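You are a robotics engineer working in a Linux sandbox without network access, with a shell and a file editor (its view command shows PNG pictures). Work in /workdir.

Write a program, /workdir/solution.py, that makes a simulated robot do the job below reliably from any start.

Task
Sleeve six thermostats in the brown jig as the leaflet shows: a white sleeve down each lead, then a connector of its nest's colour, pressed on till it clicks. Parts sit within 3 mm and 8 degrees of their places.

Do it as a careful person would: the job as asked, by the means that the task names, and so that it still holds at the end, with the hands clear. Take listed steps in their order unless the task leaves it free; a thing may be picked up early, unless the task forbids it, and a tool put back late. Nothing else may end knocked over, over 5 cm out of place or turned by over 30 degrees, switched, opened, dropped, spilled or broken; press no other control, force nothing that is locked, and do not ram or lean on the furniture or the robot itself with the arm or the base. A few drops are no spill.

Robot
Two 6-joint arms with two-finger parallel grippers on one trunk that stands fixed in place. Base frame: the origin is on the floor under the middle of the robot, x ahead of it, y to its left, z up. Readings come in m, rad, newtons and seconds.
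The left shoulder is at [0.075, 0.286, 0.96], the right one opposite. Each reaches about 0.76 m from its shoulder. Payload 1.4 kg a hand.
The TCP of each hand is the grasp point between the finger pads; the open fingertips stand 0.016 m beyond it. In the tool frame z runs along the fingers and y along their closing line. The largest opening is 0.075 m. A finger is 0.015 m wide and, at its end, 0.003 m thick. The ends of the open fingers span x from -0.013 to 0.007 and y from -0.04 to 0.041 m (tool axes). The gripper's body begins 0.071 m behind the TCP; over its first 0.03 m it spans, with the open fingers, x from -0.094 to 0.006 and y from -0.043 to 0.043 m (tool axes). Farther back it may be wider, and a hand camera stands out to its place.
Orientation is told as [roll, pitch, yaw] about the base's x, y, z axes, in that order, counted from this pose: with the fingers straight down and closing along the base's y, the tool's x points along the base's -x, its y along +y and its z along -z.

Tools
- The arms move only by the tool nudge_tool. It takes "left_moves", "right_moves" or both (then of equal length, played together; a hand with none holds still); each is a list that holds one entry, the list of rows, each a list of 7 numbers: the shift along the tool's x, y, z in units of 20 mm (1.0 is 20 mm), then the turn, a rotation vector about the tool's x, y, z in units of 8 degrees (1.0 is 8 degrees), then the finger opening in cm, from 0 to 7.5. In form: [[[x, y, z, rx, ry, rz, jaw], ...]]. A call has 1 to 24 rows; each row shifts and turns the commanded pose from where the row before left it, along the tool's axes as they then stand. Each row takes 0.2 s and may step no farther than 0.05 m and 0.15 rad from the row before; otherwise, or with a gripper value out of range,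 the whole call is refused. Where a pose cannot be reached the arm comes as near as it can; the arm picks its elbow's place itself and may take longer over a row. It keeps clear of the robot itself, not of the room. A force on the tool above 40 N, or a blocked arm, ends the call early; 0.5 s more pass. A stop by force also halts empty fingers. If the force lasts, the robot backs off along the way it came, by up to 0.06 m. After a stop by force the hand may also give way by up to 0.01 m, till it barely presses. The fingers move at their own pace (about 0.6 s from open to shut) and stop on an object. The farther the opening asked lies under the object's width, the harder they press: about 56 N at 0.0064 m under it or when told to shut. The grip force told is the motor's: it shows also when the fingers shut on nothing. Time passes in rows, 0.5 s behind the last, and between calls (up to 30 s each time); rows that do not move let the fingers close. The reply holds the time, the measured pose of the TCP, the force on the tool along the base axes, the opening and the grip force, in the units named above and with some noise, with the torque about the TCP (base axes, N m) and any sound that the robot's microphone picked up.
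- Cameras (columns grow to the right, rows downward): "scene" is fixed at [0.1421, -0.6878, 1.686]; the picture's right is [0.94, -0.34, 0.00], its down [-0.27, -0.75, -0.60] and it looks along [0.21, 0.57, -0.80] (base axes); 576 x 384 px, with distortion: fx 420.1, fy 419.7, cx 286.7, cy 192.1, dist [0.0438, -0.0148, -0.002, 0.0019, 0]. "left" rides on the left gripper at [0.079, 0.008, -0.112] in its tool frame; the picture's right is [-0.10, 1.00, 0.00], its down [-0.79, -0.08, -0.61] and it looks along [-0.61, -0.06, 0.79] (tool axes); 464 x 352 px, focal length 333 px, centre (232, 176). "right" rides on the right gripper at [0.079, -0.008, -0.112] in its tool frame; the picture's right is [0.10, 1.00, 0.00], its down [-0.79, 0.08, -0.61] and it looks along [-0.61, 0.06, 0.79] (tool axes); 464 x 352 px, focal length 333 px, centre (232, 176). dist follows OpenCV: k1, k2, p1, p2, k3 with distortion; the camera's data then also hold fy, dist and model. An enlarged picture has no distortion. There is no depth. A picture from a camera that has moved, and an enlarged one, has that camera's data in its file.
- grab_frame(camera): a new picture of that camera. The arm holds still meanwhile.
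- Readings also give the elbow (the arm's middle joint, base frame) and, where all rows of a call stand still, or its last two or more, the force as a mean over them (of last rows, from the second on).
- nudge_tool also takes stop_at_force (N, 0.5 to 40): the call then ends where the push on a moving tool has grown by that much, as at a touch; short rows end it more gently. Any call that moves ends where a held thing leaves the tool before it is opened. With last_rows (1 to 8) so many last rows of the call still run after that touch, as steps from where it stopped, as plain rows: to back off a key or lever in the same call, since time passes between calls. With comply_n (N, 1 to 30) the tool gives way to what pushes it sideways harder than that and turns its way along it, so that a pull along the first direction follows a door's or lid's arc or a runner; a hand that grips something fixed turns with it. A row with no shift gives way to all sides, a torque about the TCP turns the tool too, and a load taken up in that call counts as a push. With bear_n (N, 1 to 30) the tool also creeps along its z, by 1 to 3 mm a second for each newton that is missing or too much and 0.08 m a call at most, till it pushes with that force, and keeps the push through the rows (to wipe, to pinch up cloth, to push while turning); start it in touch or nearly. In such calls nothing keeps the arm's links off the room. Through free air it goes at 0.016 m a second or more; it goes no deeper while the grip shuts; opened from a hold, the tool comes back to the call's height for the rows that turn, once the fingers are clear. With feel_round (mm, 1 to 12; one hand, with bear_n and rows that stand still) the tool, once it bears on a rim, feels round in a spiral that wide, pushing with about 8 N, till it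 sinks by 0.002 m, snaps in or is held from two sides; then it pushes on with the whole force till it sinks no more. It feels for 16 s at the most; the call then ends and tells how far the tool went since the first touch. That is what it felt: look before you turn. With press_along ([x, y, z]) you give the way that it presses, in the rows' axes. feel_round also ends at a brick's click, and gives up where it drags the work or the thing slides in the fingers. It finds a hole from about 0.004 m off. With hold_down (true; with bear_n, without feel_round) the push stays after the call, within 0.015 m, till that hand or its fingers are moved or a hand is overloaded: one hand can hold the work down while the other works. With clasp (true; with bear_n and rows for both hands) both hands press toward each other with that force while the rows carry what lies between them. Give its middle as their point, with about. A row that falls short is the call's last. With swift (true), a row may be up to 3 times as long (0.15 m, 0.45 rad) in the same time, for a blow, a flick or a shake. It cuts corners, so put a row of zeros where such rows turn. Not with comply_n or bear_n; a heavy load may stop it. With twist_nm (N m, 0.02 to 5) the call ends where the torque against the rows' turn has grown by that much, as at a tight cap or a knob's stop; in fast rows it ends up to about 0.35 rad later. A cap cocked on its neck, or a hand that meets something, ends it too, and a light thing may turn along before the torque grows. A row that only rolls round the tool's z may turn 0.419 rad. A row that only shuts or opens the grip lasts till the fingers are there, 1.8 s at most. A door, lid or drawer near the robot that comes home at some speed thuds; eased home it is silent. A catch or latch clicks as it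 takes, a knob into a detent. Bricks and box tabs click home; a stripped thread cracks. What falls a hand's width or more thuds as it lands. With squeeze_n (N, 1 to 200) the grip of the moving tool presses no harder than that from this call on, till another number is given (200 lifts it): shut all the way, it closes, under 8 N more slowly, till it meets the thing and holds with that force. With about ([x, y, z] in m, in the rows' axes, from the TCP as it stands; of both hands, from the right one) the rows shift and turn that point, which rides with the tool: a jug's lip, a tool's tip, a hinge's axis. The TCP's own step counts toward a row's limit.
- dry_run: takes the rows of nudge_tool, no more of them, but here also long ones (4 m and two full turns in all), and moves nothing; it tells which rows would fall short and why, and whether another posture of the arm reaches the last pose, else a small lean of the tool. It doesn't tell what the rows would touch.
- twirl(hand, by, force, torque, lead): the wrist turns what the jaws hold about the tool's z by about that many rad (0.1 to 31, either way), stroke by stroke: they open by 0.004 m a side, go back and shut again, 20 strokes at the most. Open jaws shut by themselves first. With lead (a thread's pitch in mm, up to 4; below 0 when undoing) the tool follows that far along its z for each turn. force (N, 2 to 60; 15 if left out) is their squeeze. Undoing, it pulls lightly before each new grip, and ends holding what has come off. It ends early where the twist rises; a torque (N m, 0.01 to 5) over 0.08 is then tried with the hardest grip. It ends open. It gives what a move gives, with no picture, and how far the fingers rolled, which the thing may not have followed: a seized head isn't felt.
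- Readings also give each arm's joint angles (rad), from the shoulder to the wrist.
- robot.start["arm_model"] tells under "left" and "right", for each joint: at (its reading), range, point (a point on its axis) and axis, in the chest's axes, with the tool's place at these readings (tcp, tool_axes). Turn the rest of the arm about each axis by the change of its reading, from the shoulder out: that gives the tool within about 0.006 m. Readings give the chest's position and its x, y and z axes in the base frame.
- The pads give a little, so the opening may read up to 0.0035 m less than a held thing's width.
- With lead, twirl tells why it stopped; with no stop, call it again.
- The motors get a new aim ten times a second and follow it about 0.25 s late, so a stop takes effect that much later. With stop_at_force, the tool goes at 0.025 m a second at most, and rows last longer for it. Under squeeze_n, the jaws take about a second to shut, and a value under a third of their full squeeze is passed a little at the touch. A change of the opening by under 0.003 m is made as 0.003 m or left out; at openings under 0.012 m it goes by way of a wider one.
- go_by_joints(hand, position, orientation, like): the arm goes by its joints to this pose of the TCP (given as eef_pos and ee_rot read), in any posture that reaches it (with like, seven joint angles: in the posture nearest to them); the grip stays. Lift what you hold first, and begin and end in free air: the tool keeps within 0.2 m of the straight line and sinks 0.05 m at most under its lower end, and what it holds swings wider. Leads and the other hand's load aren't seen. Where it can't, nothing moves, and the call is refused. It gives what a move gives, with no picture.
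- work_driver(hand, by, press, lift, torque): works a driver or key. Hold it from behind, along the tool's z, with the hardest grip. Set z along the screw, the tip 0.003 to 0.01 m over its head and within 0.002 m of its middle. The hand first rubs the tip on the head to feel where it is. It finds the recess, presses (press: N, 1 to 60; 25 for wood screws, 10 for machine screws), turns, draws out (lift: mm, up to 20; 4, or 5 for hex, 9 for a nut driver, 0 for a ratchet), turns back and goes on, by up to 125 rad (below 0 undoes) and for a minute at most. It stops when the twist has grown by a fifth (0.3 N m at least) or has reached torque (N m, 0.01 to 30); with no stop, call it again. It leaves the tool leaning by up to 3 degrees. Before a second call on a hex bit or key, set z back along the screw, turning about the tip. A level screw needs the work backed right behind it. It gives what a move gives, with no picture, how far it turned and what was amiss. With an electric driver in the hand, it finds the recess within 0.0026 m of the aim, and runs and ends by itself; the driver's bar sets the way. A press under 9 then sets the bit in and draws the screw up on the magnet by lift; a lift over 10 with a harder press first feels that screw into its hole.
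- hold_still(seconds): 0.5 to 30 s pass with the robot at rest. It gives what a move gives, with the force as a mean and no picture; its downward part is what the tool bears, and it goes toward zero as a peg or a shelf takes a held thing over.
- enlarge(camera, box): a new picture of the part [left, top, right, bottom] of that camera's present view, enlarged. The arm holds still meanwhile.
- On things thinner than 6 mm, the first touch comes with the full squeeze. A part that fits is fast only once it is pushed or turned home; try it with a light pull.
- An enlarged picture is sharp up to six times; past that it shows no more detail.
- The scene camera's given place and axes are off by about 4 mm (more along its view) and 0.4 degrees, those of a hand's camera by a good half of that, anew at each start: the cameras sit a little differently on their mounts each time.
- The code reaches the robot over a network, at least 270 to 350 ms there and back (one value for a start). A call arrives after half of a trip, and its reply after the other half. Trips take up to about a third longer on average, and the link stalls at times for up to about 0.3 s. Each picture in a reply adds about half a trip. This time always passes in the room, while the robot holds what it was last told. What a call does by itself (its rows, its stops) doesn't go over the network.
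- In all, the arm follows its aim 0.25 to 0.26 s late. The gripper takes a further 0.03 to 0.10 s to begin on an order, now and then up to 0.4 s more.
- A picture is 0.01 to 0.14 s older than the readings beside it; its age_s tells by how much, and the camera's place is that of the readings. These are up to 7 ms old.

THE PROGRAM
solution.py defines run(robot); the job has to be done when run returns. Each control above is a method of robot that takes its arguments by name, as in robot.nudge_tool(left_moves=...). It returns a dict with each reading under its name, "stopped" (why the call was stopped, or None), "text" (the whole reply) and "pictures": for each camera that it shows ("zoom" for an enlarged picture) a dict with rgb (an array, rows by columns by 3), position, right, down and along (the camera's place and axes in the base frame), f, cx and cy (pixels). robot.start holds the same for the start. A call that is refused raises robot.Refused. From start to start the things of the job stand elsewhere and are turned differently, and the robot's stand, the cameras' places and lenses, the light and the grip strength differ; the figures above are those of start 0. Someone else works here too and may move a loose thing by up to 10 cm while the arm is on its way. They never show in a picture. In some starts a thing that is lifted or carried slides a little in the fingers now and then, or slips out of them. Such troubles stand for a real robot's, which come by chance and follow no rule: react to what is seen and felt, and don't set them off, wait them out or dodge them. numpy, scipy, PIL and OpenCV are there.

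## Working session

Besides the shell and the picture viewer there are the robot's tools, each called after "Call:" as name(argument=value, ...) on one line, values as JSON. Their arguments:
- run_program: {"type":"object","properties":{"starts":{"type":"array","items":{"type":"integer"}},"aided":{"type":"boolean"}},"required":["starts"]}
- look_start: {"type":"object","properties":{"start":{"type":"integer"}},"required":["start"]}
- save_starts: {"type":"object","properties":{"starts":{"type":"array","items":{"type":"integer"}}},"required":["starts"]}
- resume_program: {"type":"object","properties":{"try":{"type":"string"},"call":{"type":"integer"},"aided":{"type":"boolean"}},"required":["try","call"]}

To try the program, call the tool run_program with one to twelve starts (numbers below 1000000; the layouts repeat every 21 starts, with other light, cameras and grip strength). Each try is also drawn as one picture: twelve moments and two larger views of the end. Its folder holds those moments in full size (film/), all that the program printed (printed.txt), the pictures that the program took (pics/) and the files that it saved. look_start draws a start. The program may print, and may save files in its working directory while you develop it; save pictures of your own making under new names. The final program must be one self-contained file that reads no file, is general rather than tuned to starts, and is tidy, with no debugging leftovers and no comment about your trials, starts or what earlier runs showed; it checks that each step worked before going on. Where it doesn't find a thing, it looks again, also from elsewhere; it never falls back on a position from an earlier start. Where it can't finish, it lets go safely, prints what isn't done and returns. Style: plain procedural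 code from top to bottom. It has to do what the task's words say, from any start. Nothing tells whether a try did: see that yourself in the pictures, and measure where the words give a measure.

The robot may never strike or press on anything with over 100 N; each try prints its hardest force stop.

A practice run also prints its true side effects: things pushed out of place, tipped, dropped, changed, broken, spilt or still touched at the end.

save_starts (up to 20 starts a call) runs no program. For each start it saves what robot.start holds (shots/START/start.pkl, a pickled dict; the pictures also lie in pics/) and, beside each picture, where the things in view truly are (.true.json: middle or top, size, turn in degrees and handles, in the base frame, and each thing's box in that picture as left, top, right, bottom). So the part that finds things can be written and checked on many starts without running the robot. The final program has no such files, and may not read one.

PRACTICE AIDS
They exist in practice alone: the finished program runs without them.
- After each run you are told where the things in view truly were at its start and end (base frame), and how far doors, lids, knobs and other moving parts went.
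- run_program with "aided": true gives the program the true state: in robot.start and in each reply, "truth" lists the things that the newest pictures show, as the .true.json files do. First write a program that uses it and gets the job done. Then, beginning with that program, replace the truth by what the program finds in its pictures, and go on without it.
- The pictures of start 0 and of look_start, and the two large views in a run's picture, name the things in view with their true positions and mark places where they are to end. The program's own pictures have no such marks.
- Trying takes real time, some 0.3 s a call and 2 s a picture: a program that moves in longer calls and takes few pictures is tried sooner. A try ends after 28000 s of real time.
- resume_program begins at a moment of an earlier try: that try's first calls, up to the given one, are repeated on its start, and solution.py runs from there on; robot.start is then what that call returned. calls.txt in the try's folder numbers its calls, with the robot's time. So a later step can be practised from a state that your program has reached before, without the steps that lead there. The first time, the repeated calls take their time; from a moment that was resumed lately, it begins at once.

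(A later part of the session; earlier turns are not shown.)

```bash
cd /workdir; cat src/62_survey.py
```

```text
# ---------------------------------------------------------------- finding the parts

# The job lies within this part of the jig's frame; to the left of NEIGHBOUR another job's things begin.
WORK_AREA = np.array([(-0.325, -0.53), (0.39, 0.5)])
NEIGHBOUR = 0.43
# The axes of a connector or a sleeve that lies along x, and of a thermostat that does.
LYING = turn([0, 90 * DEG, 0])
FALLEN = LYING @ yawed(90 * DEG)


def loose(*kinds):
    return [part for part in world["parts"] if part["kind"] in kinds and not part.get("held") and "nest" not in part]


def forget(part):
    world["parts"] = [other for other in world["parts"] if other is not part]
    world["forgotten"].append(part)


def take_in(part):
    """Add a part to the known ones. If it was known at this place before, what went wrong with it then is kept."""
    for old in world["forgotten"]:
        if old["kind"] == part["kind"] and norm(middle_of(old) - middle_of(part)) < 15 * MM and stands(old) == stands(part):
            part.update({key: old[key] for key in ("fails", "hitches", "tried", "sights") if key in old})
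    world["parts"].append(part)


def in_work_area(point):
    inside = local(world["jig"], point)[..., :2]
    return np.all((inside > WORK_AREA[0]) & (inside < WORK_AREA[1]), -1)


def behind_something(eye, point):
    """Whether the line of sight to a point passes through the leaflet or the robot's stand."""
    line = point + np.linspace(0.01, 1, 150)[:, None] * (eye - point)
    return any(box_gap(line, *box).min() < 3 * MM for box in world["screens"])


def resting_place(view, pixel, height):
    """Where a thing is that shows at this pixel and is so high over what it lies on."""
    for level in (HOLDER_TOP, JIG_TOP):
        point = on_level(view, pixel, level + height)
        if support_under(point) == level:
            return point
    return on_level(view, pixel, TABLE + height)


def resting_parts(view, pixel, colour):
    """All the ways in which a part of this colour may rest so that its middle shows at the pixel."""
    yaws = yawed(np.arange(0, 360, 15) * DEG)
    ways = [("connector", CONNECTOR_RADIUS, axes) for axes in yaws[:12] @ LYING] + [("connector", 10 * MM, np.eye(3))]
    if colour == "yellow":
        ways += [("thermostat", 7 * MM, axes) for axes in yaws[:12]]
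    return [dict(kind=kind, colour=colour, frame=(resting_place(view, pixel, height) - axes @ MIDDLES[kind], axes))
            for kind, height, axes in ways]


def lead_shows(view, part):
    low, high = (placed(part["frame"], height * UP) for height in (14 * MM, 80 * MM))
    return find_rod(view, low, high, LEAD_RADIUS, 3 * MM, 3 * MM)[2]


def explain(view, pixel, colour, extent):
    """The parts that make up a patch of colour of about this extent, roughly."""
    guesses = resting_parts(view, pixel, colour)
    patch = cut_patch(view, guesses[0], extent + 8 * MM, 1500)
    if patch is None or patch["level"] < 0.2:
        return []
    weights, found = patch["weights"].copy(), []
    stamps = [paint(patch, guess["kind"], guess["frame"]).astype(np.float32) for guess in guesses]
    anchor = np.clip(project(patch, middle_of(guesses[0])).round(), 0, np.array(weights.shape[::-1]) - 1).astype(int)
    while len(found) < 3 and np.sum(patch["image"] * weights > 0.5) > (90 if found else 30) * (patch["scale"] * MM) ** 2:
        evidence, options = ((2 * patch["image"] - 1) * weights).astype(np.float32), {}
        for guess, stamp in zip(guesses, stamps):
            gain = cv2.filter2D(evidence, -1, stamp, anchor=tuple(anchor.tolist()), borderType=cv2.BORDER_CONSTANT)
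            if guess["kind"] == "connector" and stands(guess):
                gain -= 0.1 * stamp.sum()
            if gain.max() > options.get(guess["kind"], dict(gain=-np.inf))["gain"]:
                shift = np.array(np.unravel_index(gain.argmax(), gain.shape)[::-1]) - anchor
                height = middle_of(guess)[2] - support_under(middle_of(guess))
                middle = resting_place(patch, project(patch, middle_of(guess)) + shift, height)
                frame = (guess["frame"][0] + middle - middle_of(guess), guess["frame"][1])
                options[guess["kind"]] = dict(guess, frame=frame, gain=gain.max(), match=gain.max() / stamp.sum())
        part = options["connector"]
        if colour == "yellow":
            # Brass is a much duller yellow than the connectors' plastic; a thermostat is also larger and has a lead.
            tone = np.percentile(patch["strength"][patch["image"] * weights > 0.25], 90)
            size = np.clip(options["thermostat"]["gain"] / max(part["gain"], 1), 0.5, 1.5)
            lead = lead_shows(view, options["thermostat"])
            if tone - 0.5 * size - 0.15 * (lead > 0.75) < 0.26:
                part = dict(options["thermostat"], lead=lead)
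        if part["match"] < 0.3:
            break
        found.append(part)
        cover = paint(patch, part["kind"], part["frame"])
        weights *= cv2.dilate(cover, np.ones((3, 3), np.uint8), iterations=int(1.5 * MM * patch["scale"]) + 1) < 0.3
    return [part for part in found if local(world["jig"], middle_of(part))[1] < NEIGHBOUR or part.get("lead", 0) > 0.6]


def off_settled_parts(view, colour):
    """Weights that leave out the parts of this colour that are fitted, and the brass of fallen thermostats."""
    free = view["free"].copy()
    for part in world["parts"]:
        if part.get("colour") == colour and not part.get("held") and ("nest" in part or not shows_colour(part)):
            half = (7, 7, 15) if part["kind"] == "connector" else (18, 18, 12)
            blank_out(free, view, placed(part["frame"], MIDDLES[part["kind"]] + block(*((-x, x) for x in half))))
    return free


def parts_in(view, colours=COLOURS):
    """The loose thermostats and connectors that a picture shows."""
    found = []
    for colour in colours:
        free = off_settled_parts(view, colour)
        mask = view[colour] * off_dots(dict(view, free=free), colour) > 0.5
        labels, count = ndimage.label(ndimage.binary_dilation(mask, iterations=2))
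        for label in range(1, count + 1):
            pixels = np.argwhere((labels == label) & mask)[:, ::-1]
            point = resting_place(view, pixels.mean(0), 6 * MM)
            scale = pixels_per_metre(view, point)
            if (len(pixels) < 10 or not 40 < len(pixels) / (scale * MM) ** 2 < 900 or not in_work_area(point)
                    or not in_picture(view, pixels).all() or behind_something(view["pose"][0], point)
                    or unit(view["pose"][0] - point)[2] < 0.4):
                continue
            alone = dict(view, free=free * ((labels == label) | (labels == 0)) * np.maximum(off_steps(view, point), mask))
            found += explain(alone, pixels.mean(0), colour, norm(pixels - pixels.mean(0)).max() / scale)
    return found


def behind_an_arm(view, point):
    balls = np.vstack([balls_of(arm, tool_pose(arm), arm["opening"]) for arm in arms.values() if arm is not view["arm"]])
    return blocked(view["pose"][0], point, balls + [0, 0, 0, 0.02]).any()


def in_plain_view(view, part):
    middle = middle_of(part)
    wide, near = (project(view, middle + grid([-size, 0, size], [-size, 0, size])) for size in (22 * MM, 8 * MM))
    free = off_dots(dict(view, free=off_settled_parts(view, part["colour"])), part["colour"])
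    return (in_picture(view, wide).all() and sample(view["free"], wide).min() > 0.5 and sample(free, near).min() > 0.5
            and not hidden(view["pose"][0], middle, [part]).any() and not behind_an_arm(view, middle)
            and pixels_per_metre(view, middle) > 650 and unit(view["pose"][0] - middle)[2] > 0.5)


def looks_bare(view, part):
    """Whether there is neither the colour of a part where it should be, nor anything that glints."""
    spots = project(view, middle_of(part) + grid(*[np.linspace(-10, 10, 15) * MM] * 2))
    around = project(view, middle_of(part) + edge_ring((0, 0, 0), 25 * MM, 30)[:, 0])
    glint = sample(view["grey"], spots) > 1.5 * np.median(sample(view["grey"], around)) + 10
    return np.mean(glint | (sample(view[part["colour"]], spots) > 0.5)) < 0.06


def update_parts(view):
    """Bring what is known of the loose parts in line with a picture."""
    found = parts_in(view)
    known = [part for part in loose(*KINDS) if shows_colour(part)]
    pairs = [(norm(flat(middle_of(old) - middle_of(new))), i, j) for i, old in enumerate(known) for j, new in enumerate(found)
             if old["colour"] == new["colour"]]
    olds, news = set(range(len(known))), set(range(len(found)))
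    for distance, i, j in sorted(pairs):
        if i in olds and j in news and distance < 20 * MM:
            olds.remove(i)
            news.remove(j)
            old, detail = known[i], pixels_per_metre(view, middle_of(known[i]))
            if detail > old["detail"] or (distance > 8 * MM and view["arm"] and in_plain_view(view, old)):
                old.update(found[j], detail=detail, examined=None)
    for i in olds:
        if in_plain_view(view, known[i]) and looks_bare(view, known[i]):
            log("gone", known[i]["kind"], known[i]["colour"], middle_of(known[i]) * 1000) #dbg
            forget(known[i])
    for j in news:
        take_in(dict(found[j], detail=pixels_per_metre(view, middle_of(found[j]))))


def survey():
    """Look over the whole bench with the scene camera, piece by piece. Returns the pictures."""
    for arm in arms.values():
        park(arm)
    whole = camera_of(None)
    places = placed(world["jig"], grid(*(np.arange(low, high, 0.03) for low, high in WORK_AREA.T), TABLE - JIG_TOP)).reshape(-1, 3)
    pixels = project(whole, places)
    open_ = in_picture(whole, pixels, 8) & [not behind_something(whole["pose"][0], place) for place in places]
    covers = np.all(abs(pixels[:, None] - pixels) < np.array(whole["rgb"].shape[1::-1]) / 6 - 12, -1)
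    views = []
    while (covers & open_).sum(1).max() > 3:
        best = (covers & open_).sum(1).argmax()
        views.append(look(None, places[best], 3))
        update_parts(views[-1])
        open_ &= ~covers[best]
    return views


def best_eye(target, spare=(), unlike=(), elevation=70 * DEG):
    """The arm that gets a view of a place best."""
    return min(arms.values(), key=lambda arm: (view_for(arm, target, spare, unlike, elevation=elevation) or [99])[0]
               + 4 * norm(target - arm["base"]))


def go_and_look(arm, target, spare=(), unlike=(), margin=0.015, elevation=70 * DEG):
    """Bring a hand's camera over a place and take in what it shows. Returns the picture."""
    arm["jaw"] = max(arm["jaw"], 0.03)
    choice = view_for(arm, target, spare, unlike, margin, elevation)
    if choice is None:
        raise Trouble("the %s hand cannot look there" % arm["side"])
    travel(arm, *choice[1])
    view = look(arm)
    locate_camera(view, 2 * DEG if len(arm["sightings"]) > 1 else 4 * DEG if arm["sightings"] else 7 * DEG)
    if arm["sightings"]:
        update_parts(view)
    return view


def reversed_frame(part):
    foot, axes = part["frame"]
    if part["kind"] == "thermostat":
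        return foot, axes @ yawed(np.pi)
    return 2 * middle_of(part) - foot, axes @ turn([0, np.pi, 0])


def pin_shows(view, frame):
    """How much the place of a connector's pin stands out from what lies beside it (0 to 1)."""
    line = placed(frame, np.linspace(22, 24.5, 6)[:, None] * MM * UP)
    side = across_view(view, line[0], frame[1][:, 2])
    left, middle, right = (np.log(sample(view["rgb"], project(view, line[:, None] + np.array(offsets)[:, None] * MM * side)) + 15)
                           for offsets in ((-4, -3.5, -3), (-1, 0, 1), (3, 3.5, 4)))
    return ramp(np.minimum(norm(middle - left), norm(middle - right)).mean(), 0.1, 0.7)


def fit_either_way(views, part, ways, reach=3 * MM):
    """Fit a part both ways round. Returns the better frame, how well it fits, and by how much it is better."""
    fits = [fit_part(views, part, ways, reach)]
    fits.append(fit_part(views, dict(part, frame=reversed_frame(dict(part, frame=fits[0][0]))), ways, 2 * MM))
    scores = [quality + (part["kind"] == "connector") * 0.15 * np.mean([pin_shows(view, frame) for view in views])
              for frame, quality in fits]
    log("  either", [view["n"] for view in views], part["kind"], np.array([f[1] for f in fits]), np.array(scores)) #dbg
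    return *fits[int(scores[1] > scores[0])], abs(scores[1] - scores[0])


def doubt_part(part, complaint):
    """Give up on a look at a part; the second time in a row, give up on its being there."""
    part["unseen"] = part.get("unseen", 0) + 1
    if part["unseen"] > 1:
        forget(part)
    raise Trouble("a %s %s" % (part["kind"], complaint))


def sights_to_avoid(part):
    return part.get("sights", [])[-2:] if part.get("fails", 0) + part.get("hitches", 0) > 1 else []


def note_sight(part, view):
    part["sights"] = part.get("sights", []) + [unit(middle_of(part) - view["pose"][0])]


def close_up(arm, part, unlike):
    """An enlarged picture of a loose part from above, and the part as it roughly shows there."""
    note_sight(part, go_and_look(arm, middle_of(part), [part], unlike))
    if not any(part is other for other in world["parts"]):
        raise Trouble("a %s is no longer where it was" % part["kind"])
    view = look_closely(arm, middle_of(part), 0.1)
    found = [other for other in parts_in(view, [part["colour"]]) if norm(middle_of(other) - middle_of(part)) < 25 * MM]
    if not found:
        doubt_part(part, "does not show where it should")
    return view, min(found, key=lambda other: norm(middle_of(other) - middle_of(part)))


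def near_a_step(point):
    return any(box_gap(point, frame, low, np.add(high, 0.1 * UP)) < 15 * MM for frame, low, high in world["supports"])


def examine(arm, part):
    """Find exactly how a loose thermostat or connector lies."""
    view, rough = close_up(arm, part, sights_to_avoid(part))
    views, ways = [view], ON_LEVEL
    sights = [unit(middle_of(rough) - view["pose"][0])]
    if rough["kind"] == "connector" and not stands(rough) and near_a_step(middle_of(rough)):
        second, other = close_up(arm, part, sights)
        sights.append(unit(middle_of(other) - second["pose"][0]))
        squares = [np.eye(3) - np.outer(sight, sight) for sight in sights]
        middle = np.linalg.solve(sum(squares), squares[0] @ view["pose"][0] + squares[1] @ second["pose"][0])
        if support_under(middle) == JIG_TOP and middle[2] > TABLE + 9 * MM:
            views = [view, second]
            ways = freedom(5 * MM * np.eye(3), 0.2 * rough["frame"][1].T[:2])
        else:
            level = HOLDER_TOP if middle[2] > TABLE + 15 * MM else TABLE
            middle = on_level(view, project(view, middle_of(rough)), level + CONNECTOR_RADIUS)
        rough["frame"] = (rough["frame"][0] + middle - middle_of(rough), rough["frame"][1])
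    frame, quality, _ = fit_either_way([unhidden(one, part) for one in views], rough, ways)
    part.update(kind=rough["kind"], frame=frame, detail=pixels_per_metre(view, frame[0]))
    log("examined", part["kind"], part["colour"], middle_of(part) * 1000, heading(frame[1][:, 0 if stands(part) else 2]) / DEG, frame[1][2, 2], quality) #dbg
    if quality < 0.55:
        doubt_part(part, "could not be made out")
    part.update(unseen=0, examined=arm["side"])


def sleeve_in(hole):
    return dict(kind="sleeve", hole=hole, frame=(placed(world["holder"], hole - HOLE_DEPTH * UP), world["holder"][1]))


def recount_sleeves():
    """Look from three sides whether a sleeve has dropped back into one of the holder's empty holes."""
    middle = placed(world["holder"], HOLDER_SLEEVES.mean(0) + 20 * MM * UP)
    sights, shows = [], []
    for _ in range(3):
        arm = best_eye(middle, loose("sleeve"), sights, 55 * DEG)
        sights.append(unit(middle - go_and_look(arm, middle, loose("sleeve"), sights, elevation=55 * DEG)["pose"][0]))
        view = look_closely(arm, middle, 0.2)
        shows.append([find_rod(view, *placed(world["holder"], hole + np.outer((5, 45), MM * UP)), SLEEVE_RADIUS, 4 * MM, 2 * MM)[2]
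                      for hole in HOLDER_SLEEVES])
    log("recount", np.array(shows).ravel()) #dbg
    for hole, qualities in zip(HOLDER_SLEEVES, np.transpose(shows)):
        known = any(norm(middle_of(part) - middle_of(sleeve_in(hole))) < 15 * MM for part in loose("sleeve"))
        if not known and np.sum(qualities > 0.7) > 1 and qualities[qualities > 0].min() > 0.55:
            take_in(sleeve_in(hole))


def examine_holder(arm, sleeve):
    """Find the holder anew as this hand's camera has it, and with it the sleeves that stand in it."""
    holder = world["holder"]
    go_and_look(arm, holder[0], loose("sleeve"), sights_to_avoid(sleeve))
    view = look_closely(arm, holder[0], 0.24)
    note_sight(sleeve, view)
    x, share = fit_level(view, HOLDER_EDGES, np.r_[holder[0][:2], heading(holder[1][:, 0])], HOLDER_TOP, (16, 8, 4, 2, 2))
    log("holder", view["n"], (x[:2] - holder[0][:2]) / MM, share) #dbg
    if share > 0.4:
        holder = level_frame(x, HOLDER_TOP)
    for part in loose("sleeve"):
        if "hole" in part:
            part["frame"] = (placed(holder, part["hole"] - HOLE_DEPTH * UP), holder[1])
    sleeve["examined"] = arm["side"]
```

```bash
cd /workdir; cat t34.py; sed -n 70,110p src/60_parts.py; grep -n "colours" src/*.py mock.py x*.py dv.py | cut -c1-170
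```

```text
import glob,re,collections,numpy as np
rows=[]
for r in sorted(glob.glob('runs/03[6-9]_*')+glob.glob('runs/040_*')):
    try:L=open(r+'/log.txt').read().splitlines()
    except: continue
    cur=[];snap=None;fit=''
    for l in L+['']:
        if 'FIT connector' in l or 'PRESS AGAIN' in l:fit=l
        if '  press ' in l and 'TEXT' not in l:
            w=l.replace('[',' ').replace(']',' ').split();cur.append((float(w[3]),float(w[-1]),float(w[4]),float(w[5]),float(w[6]),float(w[-2])))
        elif 'snap' in l and 'TEXT' in l:snap=len(cur)
        elif 'TEXT' in l:pass
        elif cur:
            c=np.array(cur);k=min(1,len(c)-1)
            rows.append((round(c[k,1]/(c[k,0]-3),1),snap is not None,c[-1,0],c[-1,1],round(np.hypot(*c[-1,2:4]),1),c[-1,4],r[5:],fit[:40]));cur=[];snap=None
        elif 'on lead?' in l:snap=None
h=collections.defaultdict(lambda:[0,0])
for x in rows:h[int(x[0])][x[1]]+=1
print(sorted(h.items()))
for x in sorted(rows):
    if not x[1]:print(*x)
print(sorted(collections.Counter(x[2] for x in rows if x[1]).items()))

def off_dots(view, colour):
    """Weights that leave out the fingers, and the jig's dots of this colour."""
    weights = view["free"].copy()
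    for middle, name in zip(DOTS, world["colours"]):
        if name == colour:
            blank_out(weights, view, placed(world["jig"], edge_ring(middle, 8.5 * MM, 20)[:, 0]))
    return weights


def off_steps(view, point):
    """Weights that leave out the fingers, and the top of the jig or the holder if a point lies low behind it."""
    weights = view["free"].copy()
    nearer = point + np.outer((10, 20, 30), MM * unit(flat(view["pose"][0] - point)))
    for frame, low, high in world["supports"]:
        if point[2] < frame[0][2] - 3 * MM and np.any(support_under(nearer) == frame[0][2]):
            x, y = (np.clip(local(frame, point)[i] / MM + np.array([-40, 40]), low[i] / MM - 1, high[i] / MM + 1) for i in (0, 1))
            blank_out(weights, view, placed(frame, block(x, y, (0,))))
    return weights


def unhidden(view, part):
    """The picture without what may hide a part or be taken for it: a step, the other hand, and the other parts."""
    free, eye = off_steps(view, middle_of(part)), view["pose"][0]
    for arm in arms.values():
        if arm is not view["arm"]:
            for outline in finger_outlines(arm["opening"]):
                blank_out(free, view, placed(tool_pose(arm), outline))
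    for other in world["parts"]:
        if other is not part and not other.get("held"):
            for a, b, radius in rods_of(other):
                if other.get("colour") == part.get("colour") or norm(b - eye) < norm(middle_of(part) - eye):
                    blank_out(free, view, np.vstack([end + (radius + 0.7 * MM) * BALL for end in (a, b)]))
    return dict(view, free=free)


def cut_patch(view, part, margin, detail=2600):
    """The part's surroundings in a picture, scaled down, as the share that each pixel has of the part's colour."""
    corners = project(view, placed(part["frame"], SHAPES[part["kind"]][0][0]))
    scale = pixels_per_metre(view, middle_of(part))
    shrink = max(1, int(round(scale / detail)))
src/40_see.py:43:    """A picture with its camera, and how much each pixel has of the colours that matter."""
src/50_bench.py:32:    for middle, colour in zip(DOTS, world.get("colours", [None] * 6)):
src/50_bench.py:68:def dot_colours(view):
src/60_parts.py:74:    for middle, name in zip(DOTS, world["colours"]):
src/62_survey.py:112:def parts_in(view, colours=COLOURS):
src/62_survey.py:115:    for colour in colours:
src/80_start.py:48:    log("jig", x * 1000, share, dot_colours(view).max(1)) #dbg
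src/80_start.py:49:    return [COLOURS[i] for i in dot_colours(view).argmax(1)] if share > 0.4 and dot_colours(view).max(1).min() > 0.2 else None
src/80_start.py:63:    colours = seek(sight_jig)
src/80_start.py:64:    if colours is None:
src/80_start.py:66:    jig, world["colours"] = world["jig"], colours
src/90_job.py:11:            and (kind != "connector" or colour in (None, world["colours"][nest]))]
src/90_job.py:17:            and (part["kind"] != "connector" or world["colours"][nest] == part["colour"])] or list(range(6))
src/90_job.py:26:    wanted = [world["colours"][nest] * (kind == "connector") for nest in range(6) if not in_nest(nest, kind)]
mock.py:21:parts_in=lambda view,colours=None:[dict(kind=p['kind'],colour=p['colour'],frame=p['frame']) for p in loose('thermostat','connector') if p['colour'] in colours]
mock.py:59:    world['colours']=list(rng.permutation(['red','blue','yellow']*2))
x0.py:15:    world['jig']=level_frame(x,JIG_TOP);world['colours']=[COLOURS[i] for i in dot_colours(v).argmax(1)]
```

```bash
cd /workdir; sed -n 1,125p src/40_see.py; cat mock.py | head -120
```

```text
# ---------------------------------------------------------------- pictures

def project(view, points):
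    inside = local(view["pose"], points)
    return view["centre"] + view["f"] * inside[..., :2] / np.maximum(inside[..., 2:], 1e-3)


def rays(view, pixels):
    slope = (np.asarray(pixels, float) - view["centre"]) / view["f"]
    return unit(np.concatenate([slope, np.ones_like(slope[..., :1])], -1) @ view["pose"][1].T)


def on_level(view, pixels, height):
    ray = rays(view, pixels)
    return view["pose"][0] + ray * (height - view["pose"][0][2]) / np.minimum(ray[..., 2:], -1e-6)


def pixels_per_metre(view, point):
    return view["f"] / local(view["pose"], point)[..., 2]


def in_picture(view, pixels, margin=2):
    size = np.array(view["rgb"].shape[1::-1])
    return np.all((pixels >= margin) & (pixels <= size - 1 - margin), -1)


def sample(image, pixels, outside=0.0):
    shape = pixels.shape[:-1]
    count = int(np.prod(shape))
    padded = np.zeros((-(-count // 1000) * 1000, 2), np.float32)
    padded[:count] = np.clip(pixels.reshape(-1, 2), -9, 9999)
    values = cv2.remap(image, padded.reshape(-1, 1000, 2), None, cv2.INTER_LINEAR, borderValue=(outside,) * 3)
    return values.reshape((-1,) + image.shape[2:])[:count].reshape(shape + image.shape[2:])


def ramp(x, low, high):
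    return np.clip((x - low) / (high - low), 0, 1)


def new_view(picture, white, pose=None):
    """A picture with its camera, and how much each pixel has of the colours that matter."""
    rgb = picture["rgb"].astype(np.float32) * white.astype(np.float32)
    logs = np.log(cv2.GaussianBlur(rgb, (0, 0), 0.6) + 8)
    warm, cold = logs[..., 0] - logs[..., 1], logs[..., 2] - logs[..., 1]
    lens = np.stack([picture["right"], picture["down"], picture["along"]], 1)
    view = dict(rgb=rgb, grey=rgb.mean(2), warm=warm, cold=cold, f=picture["f"], arm=None,
                centre=np.array([picture["cx"], picture["cy"]]) - 0.5,
                pose=pose or (np.array(picture["position"]), Rotation.from_matrix(lens).as_matrix()),
                red=ramp(warm + cold, 0.35, 0.7), blue=ramp(cold - warm, 0.35, 0.7),
                yellow=ramp(-cold - 1.5 * warm, 0.1, 0.35) * ramp(warm, -0.12, -0.04), free=np.ones(rgb.shape[:2], np.float32))
    view["brown"] = ramp(warm, 0.14, 0.3) * (1 - view["red"]) * (1 - view["yellow"])
    return view


def camera_pose(arm, tool):
    return placed(tool, arm["mount"][0] + arm["shift"]), tool[1] @ arm["mount"][1]


def tool_of(arm, camera, shift):
    axes = camera[1] @ arm["mount"][1].T
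    return camera[0] - axes @ (arm["mount"][0] + shift), axes


def finger_outlines(opening):
    corners = [(7, 16, 3), (-6, 16, 3), (7, -12, 7), (-34, -12, 7), (7, -55, 25), (-95, -50, 25)]
    for sign in (-1, 1):
        for rows in (corners[:4], corners[2:]):
            yield np.array([(x, sign * (opening / MM / 2 + y), z) for x, z, thick in rows for y in (0, thick)]) * MM
    yield np.array([(x, y, z) for x in (7, -95) for y in (-65, 65) for z in (-60, -80)]) * MM


def blank_out(weights, view, points, nearest=0.02):
    if local(view["pose"], points)[:, 2].min() > nearest:
        hull = cv2.convexHull(np.clip(project(view, points), -9999, 9999).round().astype(np.int32))
        cv2.fillConvexPoly(weights, hull, 0.0)


def hand_view(arm, picture):
    view = new_view(picture, arm["white"])
    view["reading"] = tool_of(arm, view["pose"], np.zeros(3))
    tool = true_pose(arm, view["reading"])
    view["pose"], view["arm"] = camera_pose(arm, tool), arm
    for outline in finger_outlines(arm["opening"]):
        blank_out(view["free"], view, placed(tool, outline), -1)
    view["free"] = cv2.erode(view["free"], np.ones((2 * int(view["f"] / 200) + 1,) * 2, np.uint8))
    return view


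def camera_of(arm):
    """A hand's camera as it stands now, or the scene camera if arm is None."""
    whole = world["robot"].start["pictures"][arm["side"] if arm else "scene"]
    pose = camera_pose(arm, tool_pose(arm)) if arm else world["scene"]
    return dict(pose=pose, f=whole["f"], centre=np.array([whole["cx"], whole["cy"]]), rgb=whole["rgb"])


def look(arm, point=None, zoom=1.0):
    """A picture from a hand's camera, or from the scene camera if arm is None, enlarged about a point."""
    name = arm["side"] if arm else "scene"
    size = np.array(camera_of(arm)["rgb"].shape[1::-1])
    middle = size / 2 if point is None else project(camera_of(arm), point)
    span = np.round(size / zoom)
    corner = np.clip(np.round(middle - span / 2), 0, size - span)
    if arm and zoom == 1:
        picture = world["robot"].grab_frame(camera=name)["pictures"][name]
    else:
        picture = world["robot"].enlarge(camera=name, box=[int(x) for x in (*corner, *(corner + span))])["pictures"]["zoom"]
    view = hand_view(arm, picture) if arm else new_view(picture, world["white"], world["scene"])
    keep(view, picture) #dbg
    return view


def look_closely(arm, point, width):
    """A picture that is enlarged so as to show about this width round a point."""
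    camera = camera_of(arm)
    return look(arm, point, np.clip(camera["rgb"].shape[1] / (pixels_per_metre(camera, point) * width), 1, 6))
def keep(view, picture): #dbg
    world["shots"] = view["n"] = world.get("shots", 0) + 1 #dbg
    arm = view["arm"] #dbg
    pickle.dump(dict(picture=picture, pose=view["pose"], reading=view.get("reading"), clock=world.get("clock"), arm=arm and {k: v for k, v in arm.items() if k != "sightings"}, world={k: v for k, v in world.items() if k != "robot"}), open("v%03d.pkl" % view["n"], "wb")) #dbg


def white_balance(rgb):
    """Gains that make the bench grey; it fills most of a picture of the work."""
# mock.py layouts... : kinematic dry run of the whole job
import sys,os
os.environ['OMP_NUM_THREADS']='1';os.environ['OPENBLAS_NUM_THREADS']='1'
exec(open('/workdir/core.py').read())
np.set_printoptions(linewidth=250,suppress=True,precision=2)
LOG=[]
def log(*a):
    LOG.append(' '.join(['%6.1f'%world.get('clock',0)]+[str(np.round(x,2)) if isinstance(x,(float,np.ndarray)) else str(x) for x in a]))
def play(arm,poses,rest=0,**o):
    if poses:arm['aim']=arm['reading']=poses[-1]
    arm['opening']=arm['jaw'] if arm['jaw']>0 else arm['opening']
    world['clock']+=0.2*(len(poses)+rest)+0.9
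    if poses and joint_room(arm,*poses[-1])<-0.02:log('REACH',arm['side'],joint_room(arm,*poses[-1]))
    return dict(stopped=None,text='')
def look(arm,point=None,zoom=1.0):
    world['clock']+=0.6
    return dict(camera_of(arm),arm=arm,n=0,free=np.ones((352,464),np.float32))
def locate_camera(view,doubt=0):
    view['arm']['sightings']=[0]*min(len(view['arm']['sightings'])+1,5);return True
update_parts=lambda view:None
parts_in=lambda view,colours=None:[dict(kind=p['kind'],colour=p['colour'],frame=p['frame']) for p in loose('thermostat','connector') if p['colour'] in colours]
unhidden=lambda view,part:view
fit_either_way=lambda views,part,ways,reach=0:(part['frame'],0.9,0.1)
fit_part=lambda views,part,ways,reach=0:(part['frame'],0.9)
find_rod=lambda *a:(0,0,0.9)
find_end=lambda *a:(0,0,0.9)
fit_level=lambda view,edges,x,*a:(x,0.9)
def examine(arm,part):
    go_and_look(arm,middle_of(part),[part]);part.update(examined=arm['side'],sights=[])
    if part['kind']=='connector' and near_a_step(middle_of(part)):go_and_look(arm,middle_of(part),[part],[unit(middle_of(part)-camera_of(arm)['pose'][0])])
def examine_rod(arm,part):
    go_and_look(arm,pale_ends(part).mean(0),[part]);part.update(examined=arm['side'])
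    if part['kind']=='sleeve' and not stands(part) and int(part.get('fails',0))%3==2:part['frame']=reversed_frame(part)
follow_streaks=lambda *a:None
def lower(arm,point,goal,drop,pace=0):
    z=placed(tool_pose(arm),point)[2]
    if goal[2]<TABLE+0.07:drop=min(drop,z-goal[2])
    step(arm,-drop*UP);world['clock']+=6
    return False
real_grasp=grasp
def grasp(part,move):
    real=globals()['set_jaw']
    def sj(arm,o,**k):
        arm['jaw']=o;arm['opening']=max(o,move['width'])
    globals()['set_jaw']=sj
    try:real_grasp(part,move)
    finally:globals()['set_jaw']=real
def press(arm,watcher,part,nest,*a):
    step(arm,-6*MM*UP);world['clock']+=25;part['clicked']=True
checkpoint=lambda name:log('CHECKPOINT',name)
print_=print
def print(*a,**k):LOG.append(' '.join(map(str,a)))
exec(open('/workdir/mock_extra.py').read())
def load_layout(s):
    w,a,st=pickle.loads(pickle.load(open('/workdir/layouts.pkl','rb'))[s%100])
    class R:start=st;Refused=KeyError
    world.clear();world.update(w,robot=R,clock=0,doubted=set(),forgotten=[]);world['boxes']=ROBOT_BODY+world['boxes'][1:];arms.clear();arms.update(a);[q.update(hemmed_in=0) for q in a.values()]
    rng=np.random.default_rng(s)
    world['colours']=list(rng.permutation(['red','blue','yellow']*2))
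    if len(loose('thermostat'))<6:world['parts'].append(dict(kind='thermostat',colour='yellow',frame=(placed(world['jig'],(-0.12,0.3,-0.014)),np.eye(3)),detail=1000))
    for c in COLOURS:
        while sum(p['colour']==c for p in loose('connector'))<2:
            q=placed(world['jig'],(rng.uniform(-0.15,0.13),rng.uniform(-0.35,0.1),TABLE-JIG_TOP+4.5*MM))
            if q[0]>0.24 and room_gap((q+6*MM*UP)[None])[0]>10*MM and min(box_gap(q,*b) for b in world['boxes'])>0.018 and min(norm(flat(middle_of(p)-q)) for p in world['parts'])>0.035:
                Rr=yawed(rng.uniform(0,6.3))@LYING;world['parts'].append(dict(kind='connector',colour=c,frame=(q-Rr@MIDDLES['connector'],Rr),detail=1000))
    for arm in arms.values():
        arm['aim']=arm['reading']=parked_pose(arm,0.9);arm['parked']=0.9;arm['sightings']=[0,0,0];arm['follow']=0;arm['limits'][4]=arm['limits'][4].clip(-80*DEG,80*DEG)
        for k,v in new_fields.items():arm.setdefault(k,v)
if __name__=='__main__':
  for s in map(int,sys.argv[1:]):
    if s%100==4:continue
    load_layout(s);LOG.clear();t0=time.process_time()
    try:do_job();stand_back();report()
    except Exception:LOG.append(traceback.format_exc());print_('EXC',traceback.format_exc().splitlines()[-3:])
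    open(f'/workdir/mocklog/{s}.txt','w').write('\n'.join(LOG)+'\n')
    pickle.dump(({k:v for k,v in world.items() if k!='robot'},arms),open(f'/workdir/mocklog/{s}.pkl','wb'))
    T='\n'.join(LOG);import re,collections
    c=collections.Counter(re.sub(r'^.*?TROUBLE:? ?','',l)[:60] for l in LOG if 'TROUBLE' in l)
    print_(s,'nests',''.join(str(len(in_nest(n))) for n in range(6)),'t %.0f cpu %.0f'%(world['clock'],time.process_time()-t0),'aside',T.count('ASIDE'),'reach',T.count('REACH'),'amiss',T.count('AMISS'),dict(c),flush=True)
```

```bash
cd /workdir; grep -c "robot's body" runs/040_*/log.txt runs/038_*/log.txt | grep -v ':0'; for r in runs/040_*; do grep -h "robot's body" $r/log.txt | cut -c1-330 | head -3; done | head -14; cat x0.py | head -60; cat x1.py
```

```text
runs/040_start2027/log.txt:63
runs/038_start1019/log.txt:9
1874.6    TEXT nudge_tool ["right hand out of reach, approached as far as the arm can: row 11 (row 11: the arm would meet the robot's body; short by 0.005 m and 0.087 rad)"]
1879.7    TEXT nudge_tool ["right hand out of reach, approached as far as the arm can: row 1 (row 1: the arm would meet the robot's body; short by 0.009 m and 0.122 rad)"]
1880.7    TEXT nudge_tool ["right hand out of reach, approached as far as the arm can: row 1 (row 1: the arm would meet the robot's body; short by 0.009 m and 0.122 rad)"]
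def setup(robot):
    np.set_printoptions(linewidth=250,suppress=True,precision=2)
    world.update(robot=robot,boxes=[((np.zeros(3),np.eye(3)),(-0.15,-0.43,0.78),(0.165,0.43,0.895))],parts=[])
    for side in SIDES: arms[side]=new_arm(side,robot.start)
    take_readings(robot.start)
    for a in arms.values():a['aim']=a['reading']
    v=new_view(robot.start['pictures']['scene'],np.ones(3));world['scene']=v['pose'];world['white']=white_balance(v['rgb'])
    for a in arms.values():
        a['white']=white_balance(robot.start['pictures'][a['side']]['rgb'])
        travel(a,*pose_at(a,[0,-0.1,1.3,0.7,0,0]));calibrate_camera(a)
        park(a)
    v=look(None);x=find_jig(v)
    world['jig']=level_frame(x,JIG_TOP)
    v=look(None,world['jig'][0],2.5);x,q=fit_level(v,JIG_EDGES,x,JIG_TOP,(8,4,2,2));log('jig',x*1000,q)
    world['jig']=level_frame(x,JIG_TOP);world['colours']=[COLOURS[i] for i in dot_colours(v).argmax(1)]
    v=look(None,placed(world['jig'],(0,-0.2,0)),2);h=find_holder(v)
    world['holder']=level_frame(h,HOLDER_TOP)
    v=look(None,world['holder'][0],4);h,q=fit_level(v,HOLDER_EDGES,h,HOLDER_TOP,(8,4,2,2));world['holder']=level_frame(h,HOLDER_TOP)
    world['boxes']+=[(world['jig'],(-0.032,-0.156,-0.02),(0.024,0.156,0)),(world['holder'],(-0.084,-0.062,-0.02),(0.084,0.062,0.0)),((placed(world['jig'],(0.17,0,-0.014)),world['jig'][1]@turn(np.array([0,0.52,0]))),(0,-0.25,0),(0.3,0.9,0.31))]
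    rng=np.random.default_rng(1)
    for a in arms.values():
        n=0
        for k in range(3000):
            R=tool_axes(rng.uniform(-2.5,2.5),rng.uniform(-0.2,0.9));T=placed(world['jig'],(0,rng.uniform(-0.1,0.1),0))
            d=R@a['mount'][1]@unit(np.array([rng.uniform(-0.2,0.2),-0.27,1]));p=T-d*rng.uniform(0.2,0.32)-R@a['mount'][0]
            if joint_room(a,p,R)<0.1 or lowest_point(a,p,R)[0]<0.865 or min(clearance(a,p,R,0.075))[0]<0.02:continue
            try:travel(a,p,R)
            except Trouble as e:log(e);continue
            v=look(a);ok=locate_camera(v,7*DEG if n==0 else 3*DEG)
            n+=1
            if n==3:break
        park(a)
def dump(name):
    pickle.dump(({k:v for k,v in world.items() if k!='robot'},arms),open(name,'wb'))
class Wrap:
    def __init__(s,robot,start): s.r=robot;s.start=start;s.n=0
    def __getattr__(s,k):
        f=getattr(s.r,k)
        if k=='Refused':return f
        def g(**kw):
            r=f(**kw);s.last=r
            odd=[l[:200] for l in r['text'].splitlines() if not l.startswith(('left_','right_','chest','truth','clock','left j','right j','taken','stops so')) and 'of its own' not in l]
            if odd:log('   TEXT',k,odd)
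            return r
        return g
def restore(robot,name,start):
    np.set_printoptions(linewidth=250,suppress=True,precision=2)
    w,a=pickle.load(open(name,'rb'));world.update(w);arms.update(a)
    for q in arms.values():q['parked']=q['parked'] or 0;q['parking']=False
    world['robot']=Wrap(robot,pickle.load(open(start,'rb')));take_readings(robot.start)
def seen(name=''):
    return [t for t in world['robot'].last.get('truth',[]) if name in t['name']]
def view_pose(a,T,dist,yaw,pitch,up=0.0):
    R=tool_axes(yaw,pitch);d=R@a['mount'][1]@unit(np.array([0,-up,1]));return T-d*dist-R@a['mount'][0],R
def show(name=''):
    log(*['\n   %s %s yaw %s tilt %s z %s'%(t['name'][-12:],t['centre'],t['yaw'],t['tilt'],t['foot_top_z']) for t in seen(name)])

def parts5():
    o=np.array([-0.0045,-0.001,0]);P=[]
    for x,y,yaw in ((0.478,0.196,160),(0.632,0.037,178),(0.585,0.182,124),(0.432,-0.044,-168),(0.692,0.234,-1),(0.402,0.019,-120)):
import sys
def checkpoint(name):
    dump(name+'.pkl');world['robot'].hold_still(seconds=0.5);log('CHECKPOINT',name)
real_run=run
def guarded(robot,f):
    np.set_printoptions(linewidth=250,suppress=True,precision=2)
    out=sys.stdout;sys.stdout=open('log.txt','w')
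    try:f()
    except Exception:
        traceback.print_exc(file=sys.stdout);print('EXC',traceback.format_exc().splitlines()[-1],file=out)
    sys.stdout.flush()
    t=open('log.txt').read()
    print('cpu %.0f'%time.process_time(),'nests',[len(in_nest(n)) for n in range(6)],'good',sum(bool(p.get('good')) for p in world['parts']),'troubles',t.count('TROUBLE'),'lost',t.count('LOST'),'amiss',t.count('AMISS'),'clock %.0f'%world['clock'],'aside',t.count('ASIDE'),file=out)
    dump('end.pkl')
def run(robot):
    pickle.dump(robot.start,open('start.pkl','wb'))
    guarded(robot,lambda:real_run(Wrap(robot,robot.start)))
```

```bash
cd /workdir; grep -n "robot's body" runs/040_start2027/log.txt | cut -d: -f1 | tr '\n' ' '; echo; awk '$1>1865 && $1<1960' runs/040_start2027/log.txt | cut -c1-200 | sed 's/TEXT nudge_tool \["right hand out of reach, approached as far as the arm can://' | head -60
```

```text
732 733 734 735 752 753 754 755 930 937 938 939 940 943 945 952 953 954 955 959 960 961 962 966 967 968 969 973 974 975 976 980 981 982 983 988 989 990 991 996 997 998 999 1004 1005 1006 1007 1011 1012 1013 1014 1018 1019 1020 1021 1025 1026 1027 1028 1032 1033 1034 1035 
1865.8    TEXT nudge_tool ['right hand out of reach, approached as far as the arm can: row 1 (row 1: joint 6 at its end (1 is at the shoulder); short by 0.005 m and 0.035 rad)']
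1874.6   verify connector 283 [-0.35 -0.01  7.86] 0.0 0.88 False
1874.6     row 11 (row 11: the arm would meet the robot's body; short by 0.005 m and 0.087 rad)"]
1879.7     row 1 (row 1: the arm would meet the robot's body; short by 0.009 m and 0.122 rad)"]
1880.7     row 1 (row 1: the arm would meet the robot's body; short by 0.009 m and 0.122 rad)"]
1881.8     row 1 (row 1: the arm would meet the robot's body; short by 0.008 m and 0.122 rad)"]
1882.8 off goal right [ -5.42 -31.28   4.98] [-5.59 -9.7  25.86]
1882.8 TROUBLE: the right arm did not get to its goal
1882.8 PRESS AGAIN 5 right
1891.6   either [285] connector [0.83 0.83] [0.89 0.85]
1891.6   line up 285 [-0.3   1.38 -0.36] 0.83
1897.8 shut connector 8.1
1899.4   press 285 7.0 [-0.55  0.54 -4.5 ] [0. 0. 0.] 0 [0.4 1.1 3.1] 5.88
1901.1   press 285 11.0 [-0.67  0.55 -4.5 ] [0. 0. 0.] 0 [-0.2  0.6  5.6] 9.61
1902.8   press 285 15.0 [-0.51 -0.1  -4.5 ] [0. 0. 0.] 0 [ 1.9 -1.8  8.9] 14.23
1904.5   press 285 19.0 [-1.04 -0.25 -4.5 ] [0. 0. 0.] 0 [-1.1 -0.5 11.4] 18.37
1906.2   press 285 23.0 [-2.3   0.34 -4.5 ] [0. 0. 0.] 0 [ 1.5 -0.4 11.3] 20.99
1906.2    TEXT nudge_tool ['heard: snap']
1907.7   press 285 27.0 [-2.19  1.11 -4.5 ] [0. 0. 0.] 0 [ 1.8 -1.2 13. ] 22.99
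1909.2   press 285 31.0 [-1.49  0.07 -4.5 ] [0. 0. 0.] 0 [ 0.7  0.4 17.8] 26.1
1921.8   verify connector 287 [0. 0. 0.] 0.0 0.0 True
1921.8     row 7 (row 7: the arm would meet the robot's body; short by 0.008 m and 0.122 rad)"]
1925.8     row 1 (row 1: the arm would meet the robot's body; short by 0.008 m and 0.122 rad)"]
1926.8     row 1 (row 1: the arm would meet the robot's body; short by 0.008 m and 0.122 rad)"]
1928.0     row 1 (row 1: the arm would meet the robot's body; short by 0.008 m and 0.122 rad)"]
1929.1 off goal right [27.34 23.39  3.98] [ -6.03  -5.53 -34.83]
1929.1 TROUBLE: the right arm did not get to its goal
1929.1 PRESS AGAIN 5 right
1937.7   either [289] connector [0. 0.] [0.04 0.13]
1937.7   line up 289  0.0
1942.1 shut connector 0.0
1943.4 TROUBLE: the fingers did not close on the connector
1943.4 PRESS AGAIN 5 right
1955.2   either [291] connector [0. 0.] [0. 0.]
1955.2   line up 291  0.0
```

```bash
cd /workdir; sed -n 928,1040p runs/040_start2027/log.txt | cut -c1-230 | sed 's/TEXT nudge_tool \["right hand out of reach, approached as far as the arm can://' | head -60; sed -n 728,757p runs/040_start2027/log.txt | grep -v press | cut -c1-120 | head -3
```

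```text
2340.8 examined connector yellow [ 199.29 -366.22  744.5 ] 132.04 0.0 0.94
2340.8 TAKE connector yellow right cost 4.14 pitch -30.0 grip [-12.86  -6.5   13.  ] 37.0
2350.7     row 4 (row 4: the arm would meet the robot's body; short by 0.012 m and 0.0 rad)"]
2354.8   either [356] connector [0.92 0.89] [1.07 1.04]
2354.8   line up 356 [-1.75  2.1   0.09] 0.92
2359.5   either [357] connector [0.95 0.92] [1.1  1.07]
2359.5   line up 357 [-5.51 -2.26 -0.37] 0.95
2364.0   either [358] connector [0.97 0.93] [1.12 1.08]
2364.0   line up 358 [-6.87 -5.37 -0.63] 0.97
2364.0     row 2 (row 2: the arm would meet the robot's body; short by 0.004 m and 0.052 rad)"]
2366.1     row 1 (row 1: the arm would meet the robot's body; short by 0.005 m and 0.052 rad)"]
2367.3     row 1 (row 1: the arm would meet the robot's body; short by 0.004 m and 0.052 rad)"]
2368.3     row 1 (row 1: the arm would meet the robot's body; short by 0.004 m and 0.0 rad)"]
2369.3    lower [3.68 3.88 5.15] 9.3 [0.3 0.4 6.3]
2370.6    lower [3.68 3.88 5.15] 10.8 [1.6 0.5 5.9]
2370.6     row 1 (row 1: the arm would meet the robot's body; short by 0.003 m and 0.0 rad)"]
2371.7    lower [3.68 3.88 5.15] 12.3 [1.3 0.2 6. ]
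2371.7     row 1 (row 1: the arm would meet the robot's body; short by 0.003 m and 0.0 rad)"]
2372.8    lower [3.68 3.88 5.15] 13.8 [0.5 1.3 5.2]
2372.8   touch [ 0.02 -0.25  6.15]
2372.8 TROUBLE: the fingers came down on top of the connector
A step failed: the fingers came down on top of the connector
2377.2 TROUBLE: no free way for the right arm
A step failed: no free way for the right arm
2377.2     row 1 (row 1: the arm would meet the robot's body; short by 0.013 m and 0.0 rad)"]
2379.9     row 1 (row 1: the arm would meet the robot's body; short by 0.044 m and 0.017 rad)"]
2381.0     row 1 (row 1: the arm would meet the robot's body; short by 0.043 m and 0.017 rad)"]
2382.0     row 1 (row 1: the arm would meet the robot's body; short by 0.045 m and 0.017 rad)"]
2383.2 off goal right [ -5.89  -4.94 130.67] [-1.91  1.75  0.27]
2383.2 TROUBLE: the right arm did not get to its goal
A step failed: the right arm did not get to its goal
2383.2     row 1 (row 1: the arm would meet the robot's body; short by 0.018 m and 0.0 rad)"]
2384.7     row 1 (row 1: the arm would meet the robot's body; short by 0.039 m and 0.122 rad)"]
2385.8     row 1 (row 1: the arm would meet the robot's body; short by 0.038 m and 0.122 rad)"]
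2386.8     row 1 (row 1: the arm would meet the robot's body; short by 0.038 m and 0.122 rad)"]
2387.9 off goal right [-17.   -54.88 175.89] [ 20.63 -10.9   24.38]
2387.9 TROUBLE: the right arm did not get to its goal
A step failed: the right arm did not get to its goal
2387.9     row 3 (row 3: the arm would meet the robot's body; short by 0.018 m and 0.0 rad)"]
2389.9     row 1 (row 1: the arm would meet the robot's body; short by 0.038 m and 0.14 rad)"]
2391.1     row 1 (row 1: the arm would meet the robot's body; short by 0.039 m and 0.14 rad)"]
2392.1     row 1 (row 1: the arm would meet the robot's body; short by 0.038 m and 0.14 rad)"]
2393.2 off goal right [-20.31 -54.78 140.01] [ 20.34 -10.41  24.3 ]
2393.2 TROUBLE: the right arm did not get to its goal
A step failed: the right arm did not get to its goal
2393.2     row 1 (row 1: the arm would meet the robot's body; short by 0.02 m and 0.0 rad)"]
2394.8     row 1 (row 1: the arm would meet the robot's body; short by 0.04 m and 0.14 rad)"]
2395.9     row 1 (row 1: the arm would meet the robot's body; short by 0.041 m and 0.14 rad)"]
2397.0     row 1 (row 1: the arm would meet the robot's body; short by 0.038 m and 0.14 rad)"]
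2398.1 off goal right [-20.51 -54.88 140.01] [ 20.34 -10.41  24.3 ]
2398.1 TROUBLE: the right arm did not get to its goal
A step failed: the right arm did not get to its goal
2398.1     row 1 (row 1: the arm would meet the robot's body; short by 0.019 m and 0.0 rad)"]
2399.6     row 1 (row 1: the arm would meet the robot's body; short by 0.039 m and 0.14 rad)"]
2400.7     row 1 (row 1: the arm would meet the robot's body; short by 0.039 m and 0.14 rad)"]
2401.8     row 1 (row 1: the arm would meet the robot's body; short by 0.039 m and 0.14 rad)"]
2402.8 off goal right [-20.61 -54.88 140.01] [ 20.34 -10.41  24.3 ]
2402.8 TROUBLE: the right arm did not get to its goal
A step failed: the right arm did not get to its goal
2402.8 SEARCH connector
1863.5    TEXT nudge_tool ['right hand out of reach, approached as far as the arm can: row 1 (row 1: joint 6 at its end 
1864.7    TEXT nudge_tool ['right hand out of reach, approached as far as the arm can: row 1 (row 1: joint 6 at its end 
1865.8    TEXT nudge_tool ['right hand out of reach, approached as far as the arm can: row 1 (row 1: joint 6 at its end 
```

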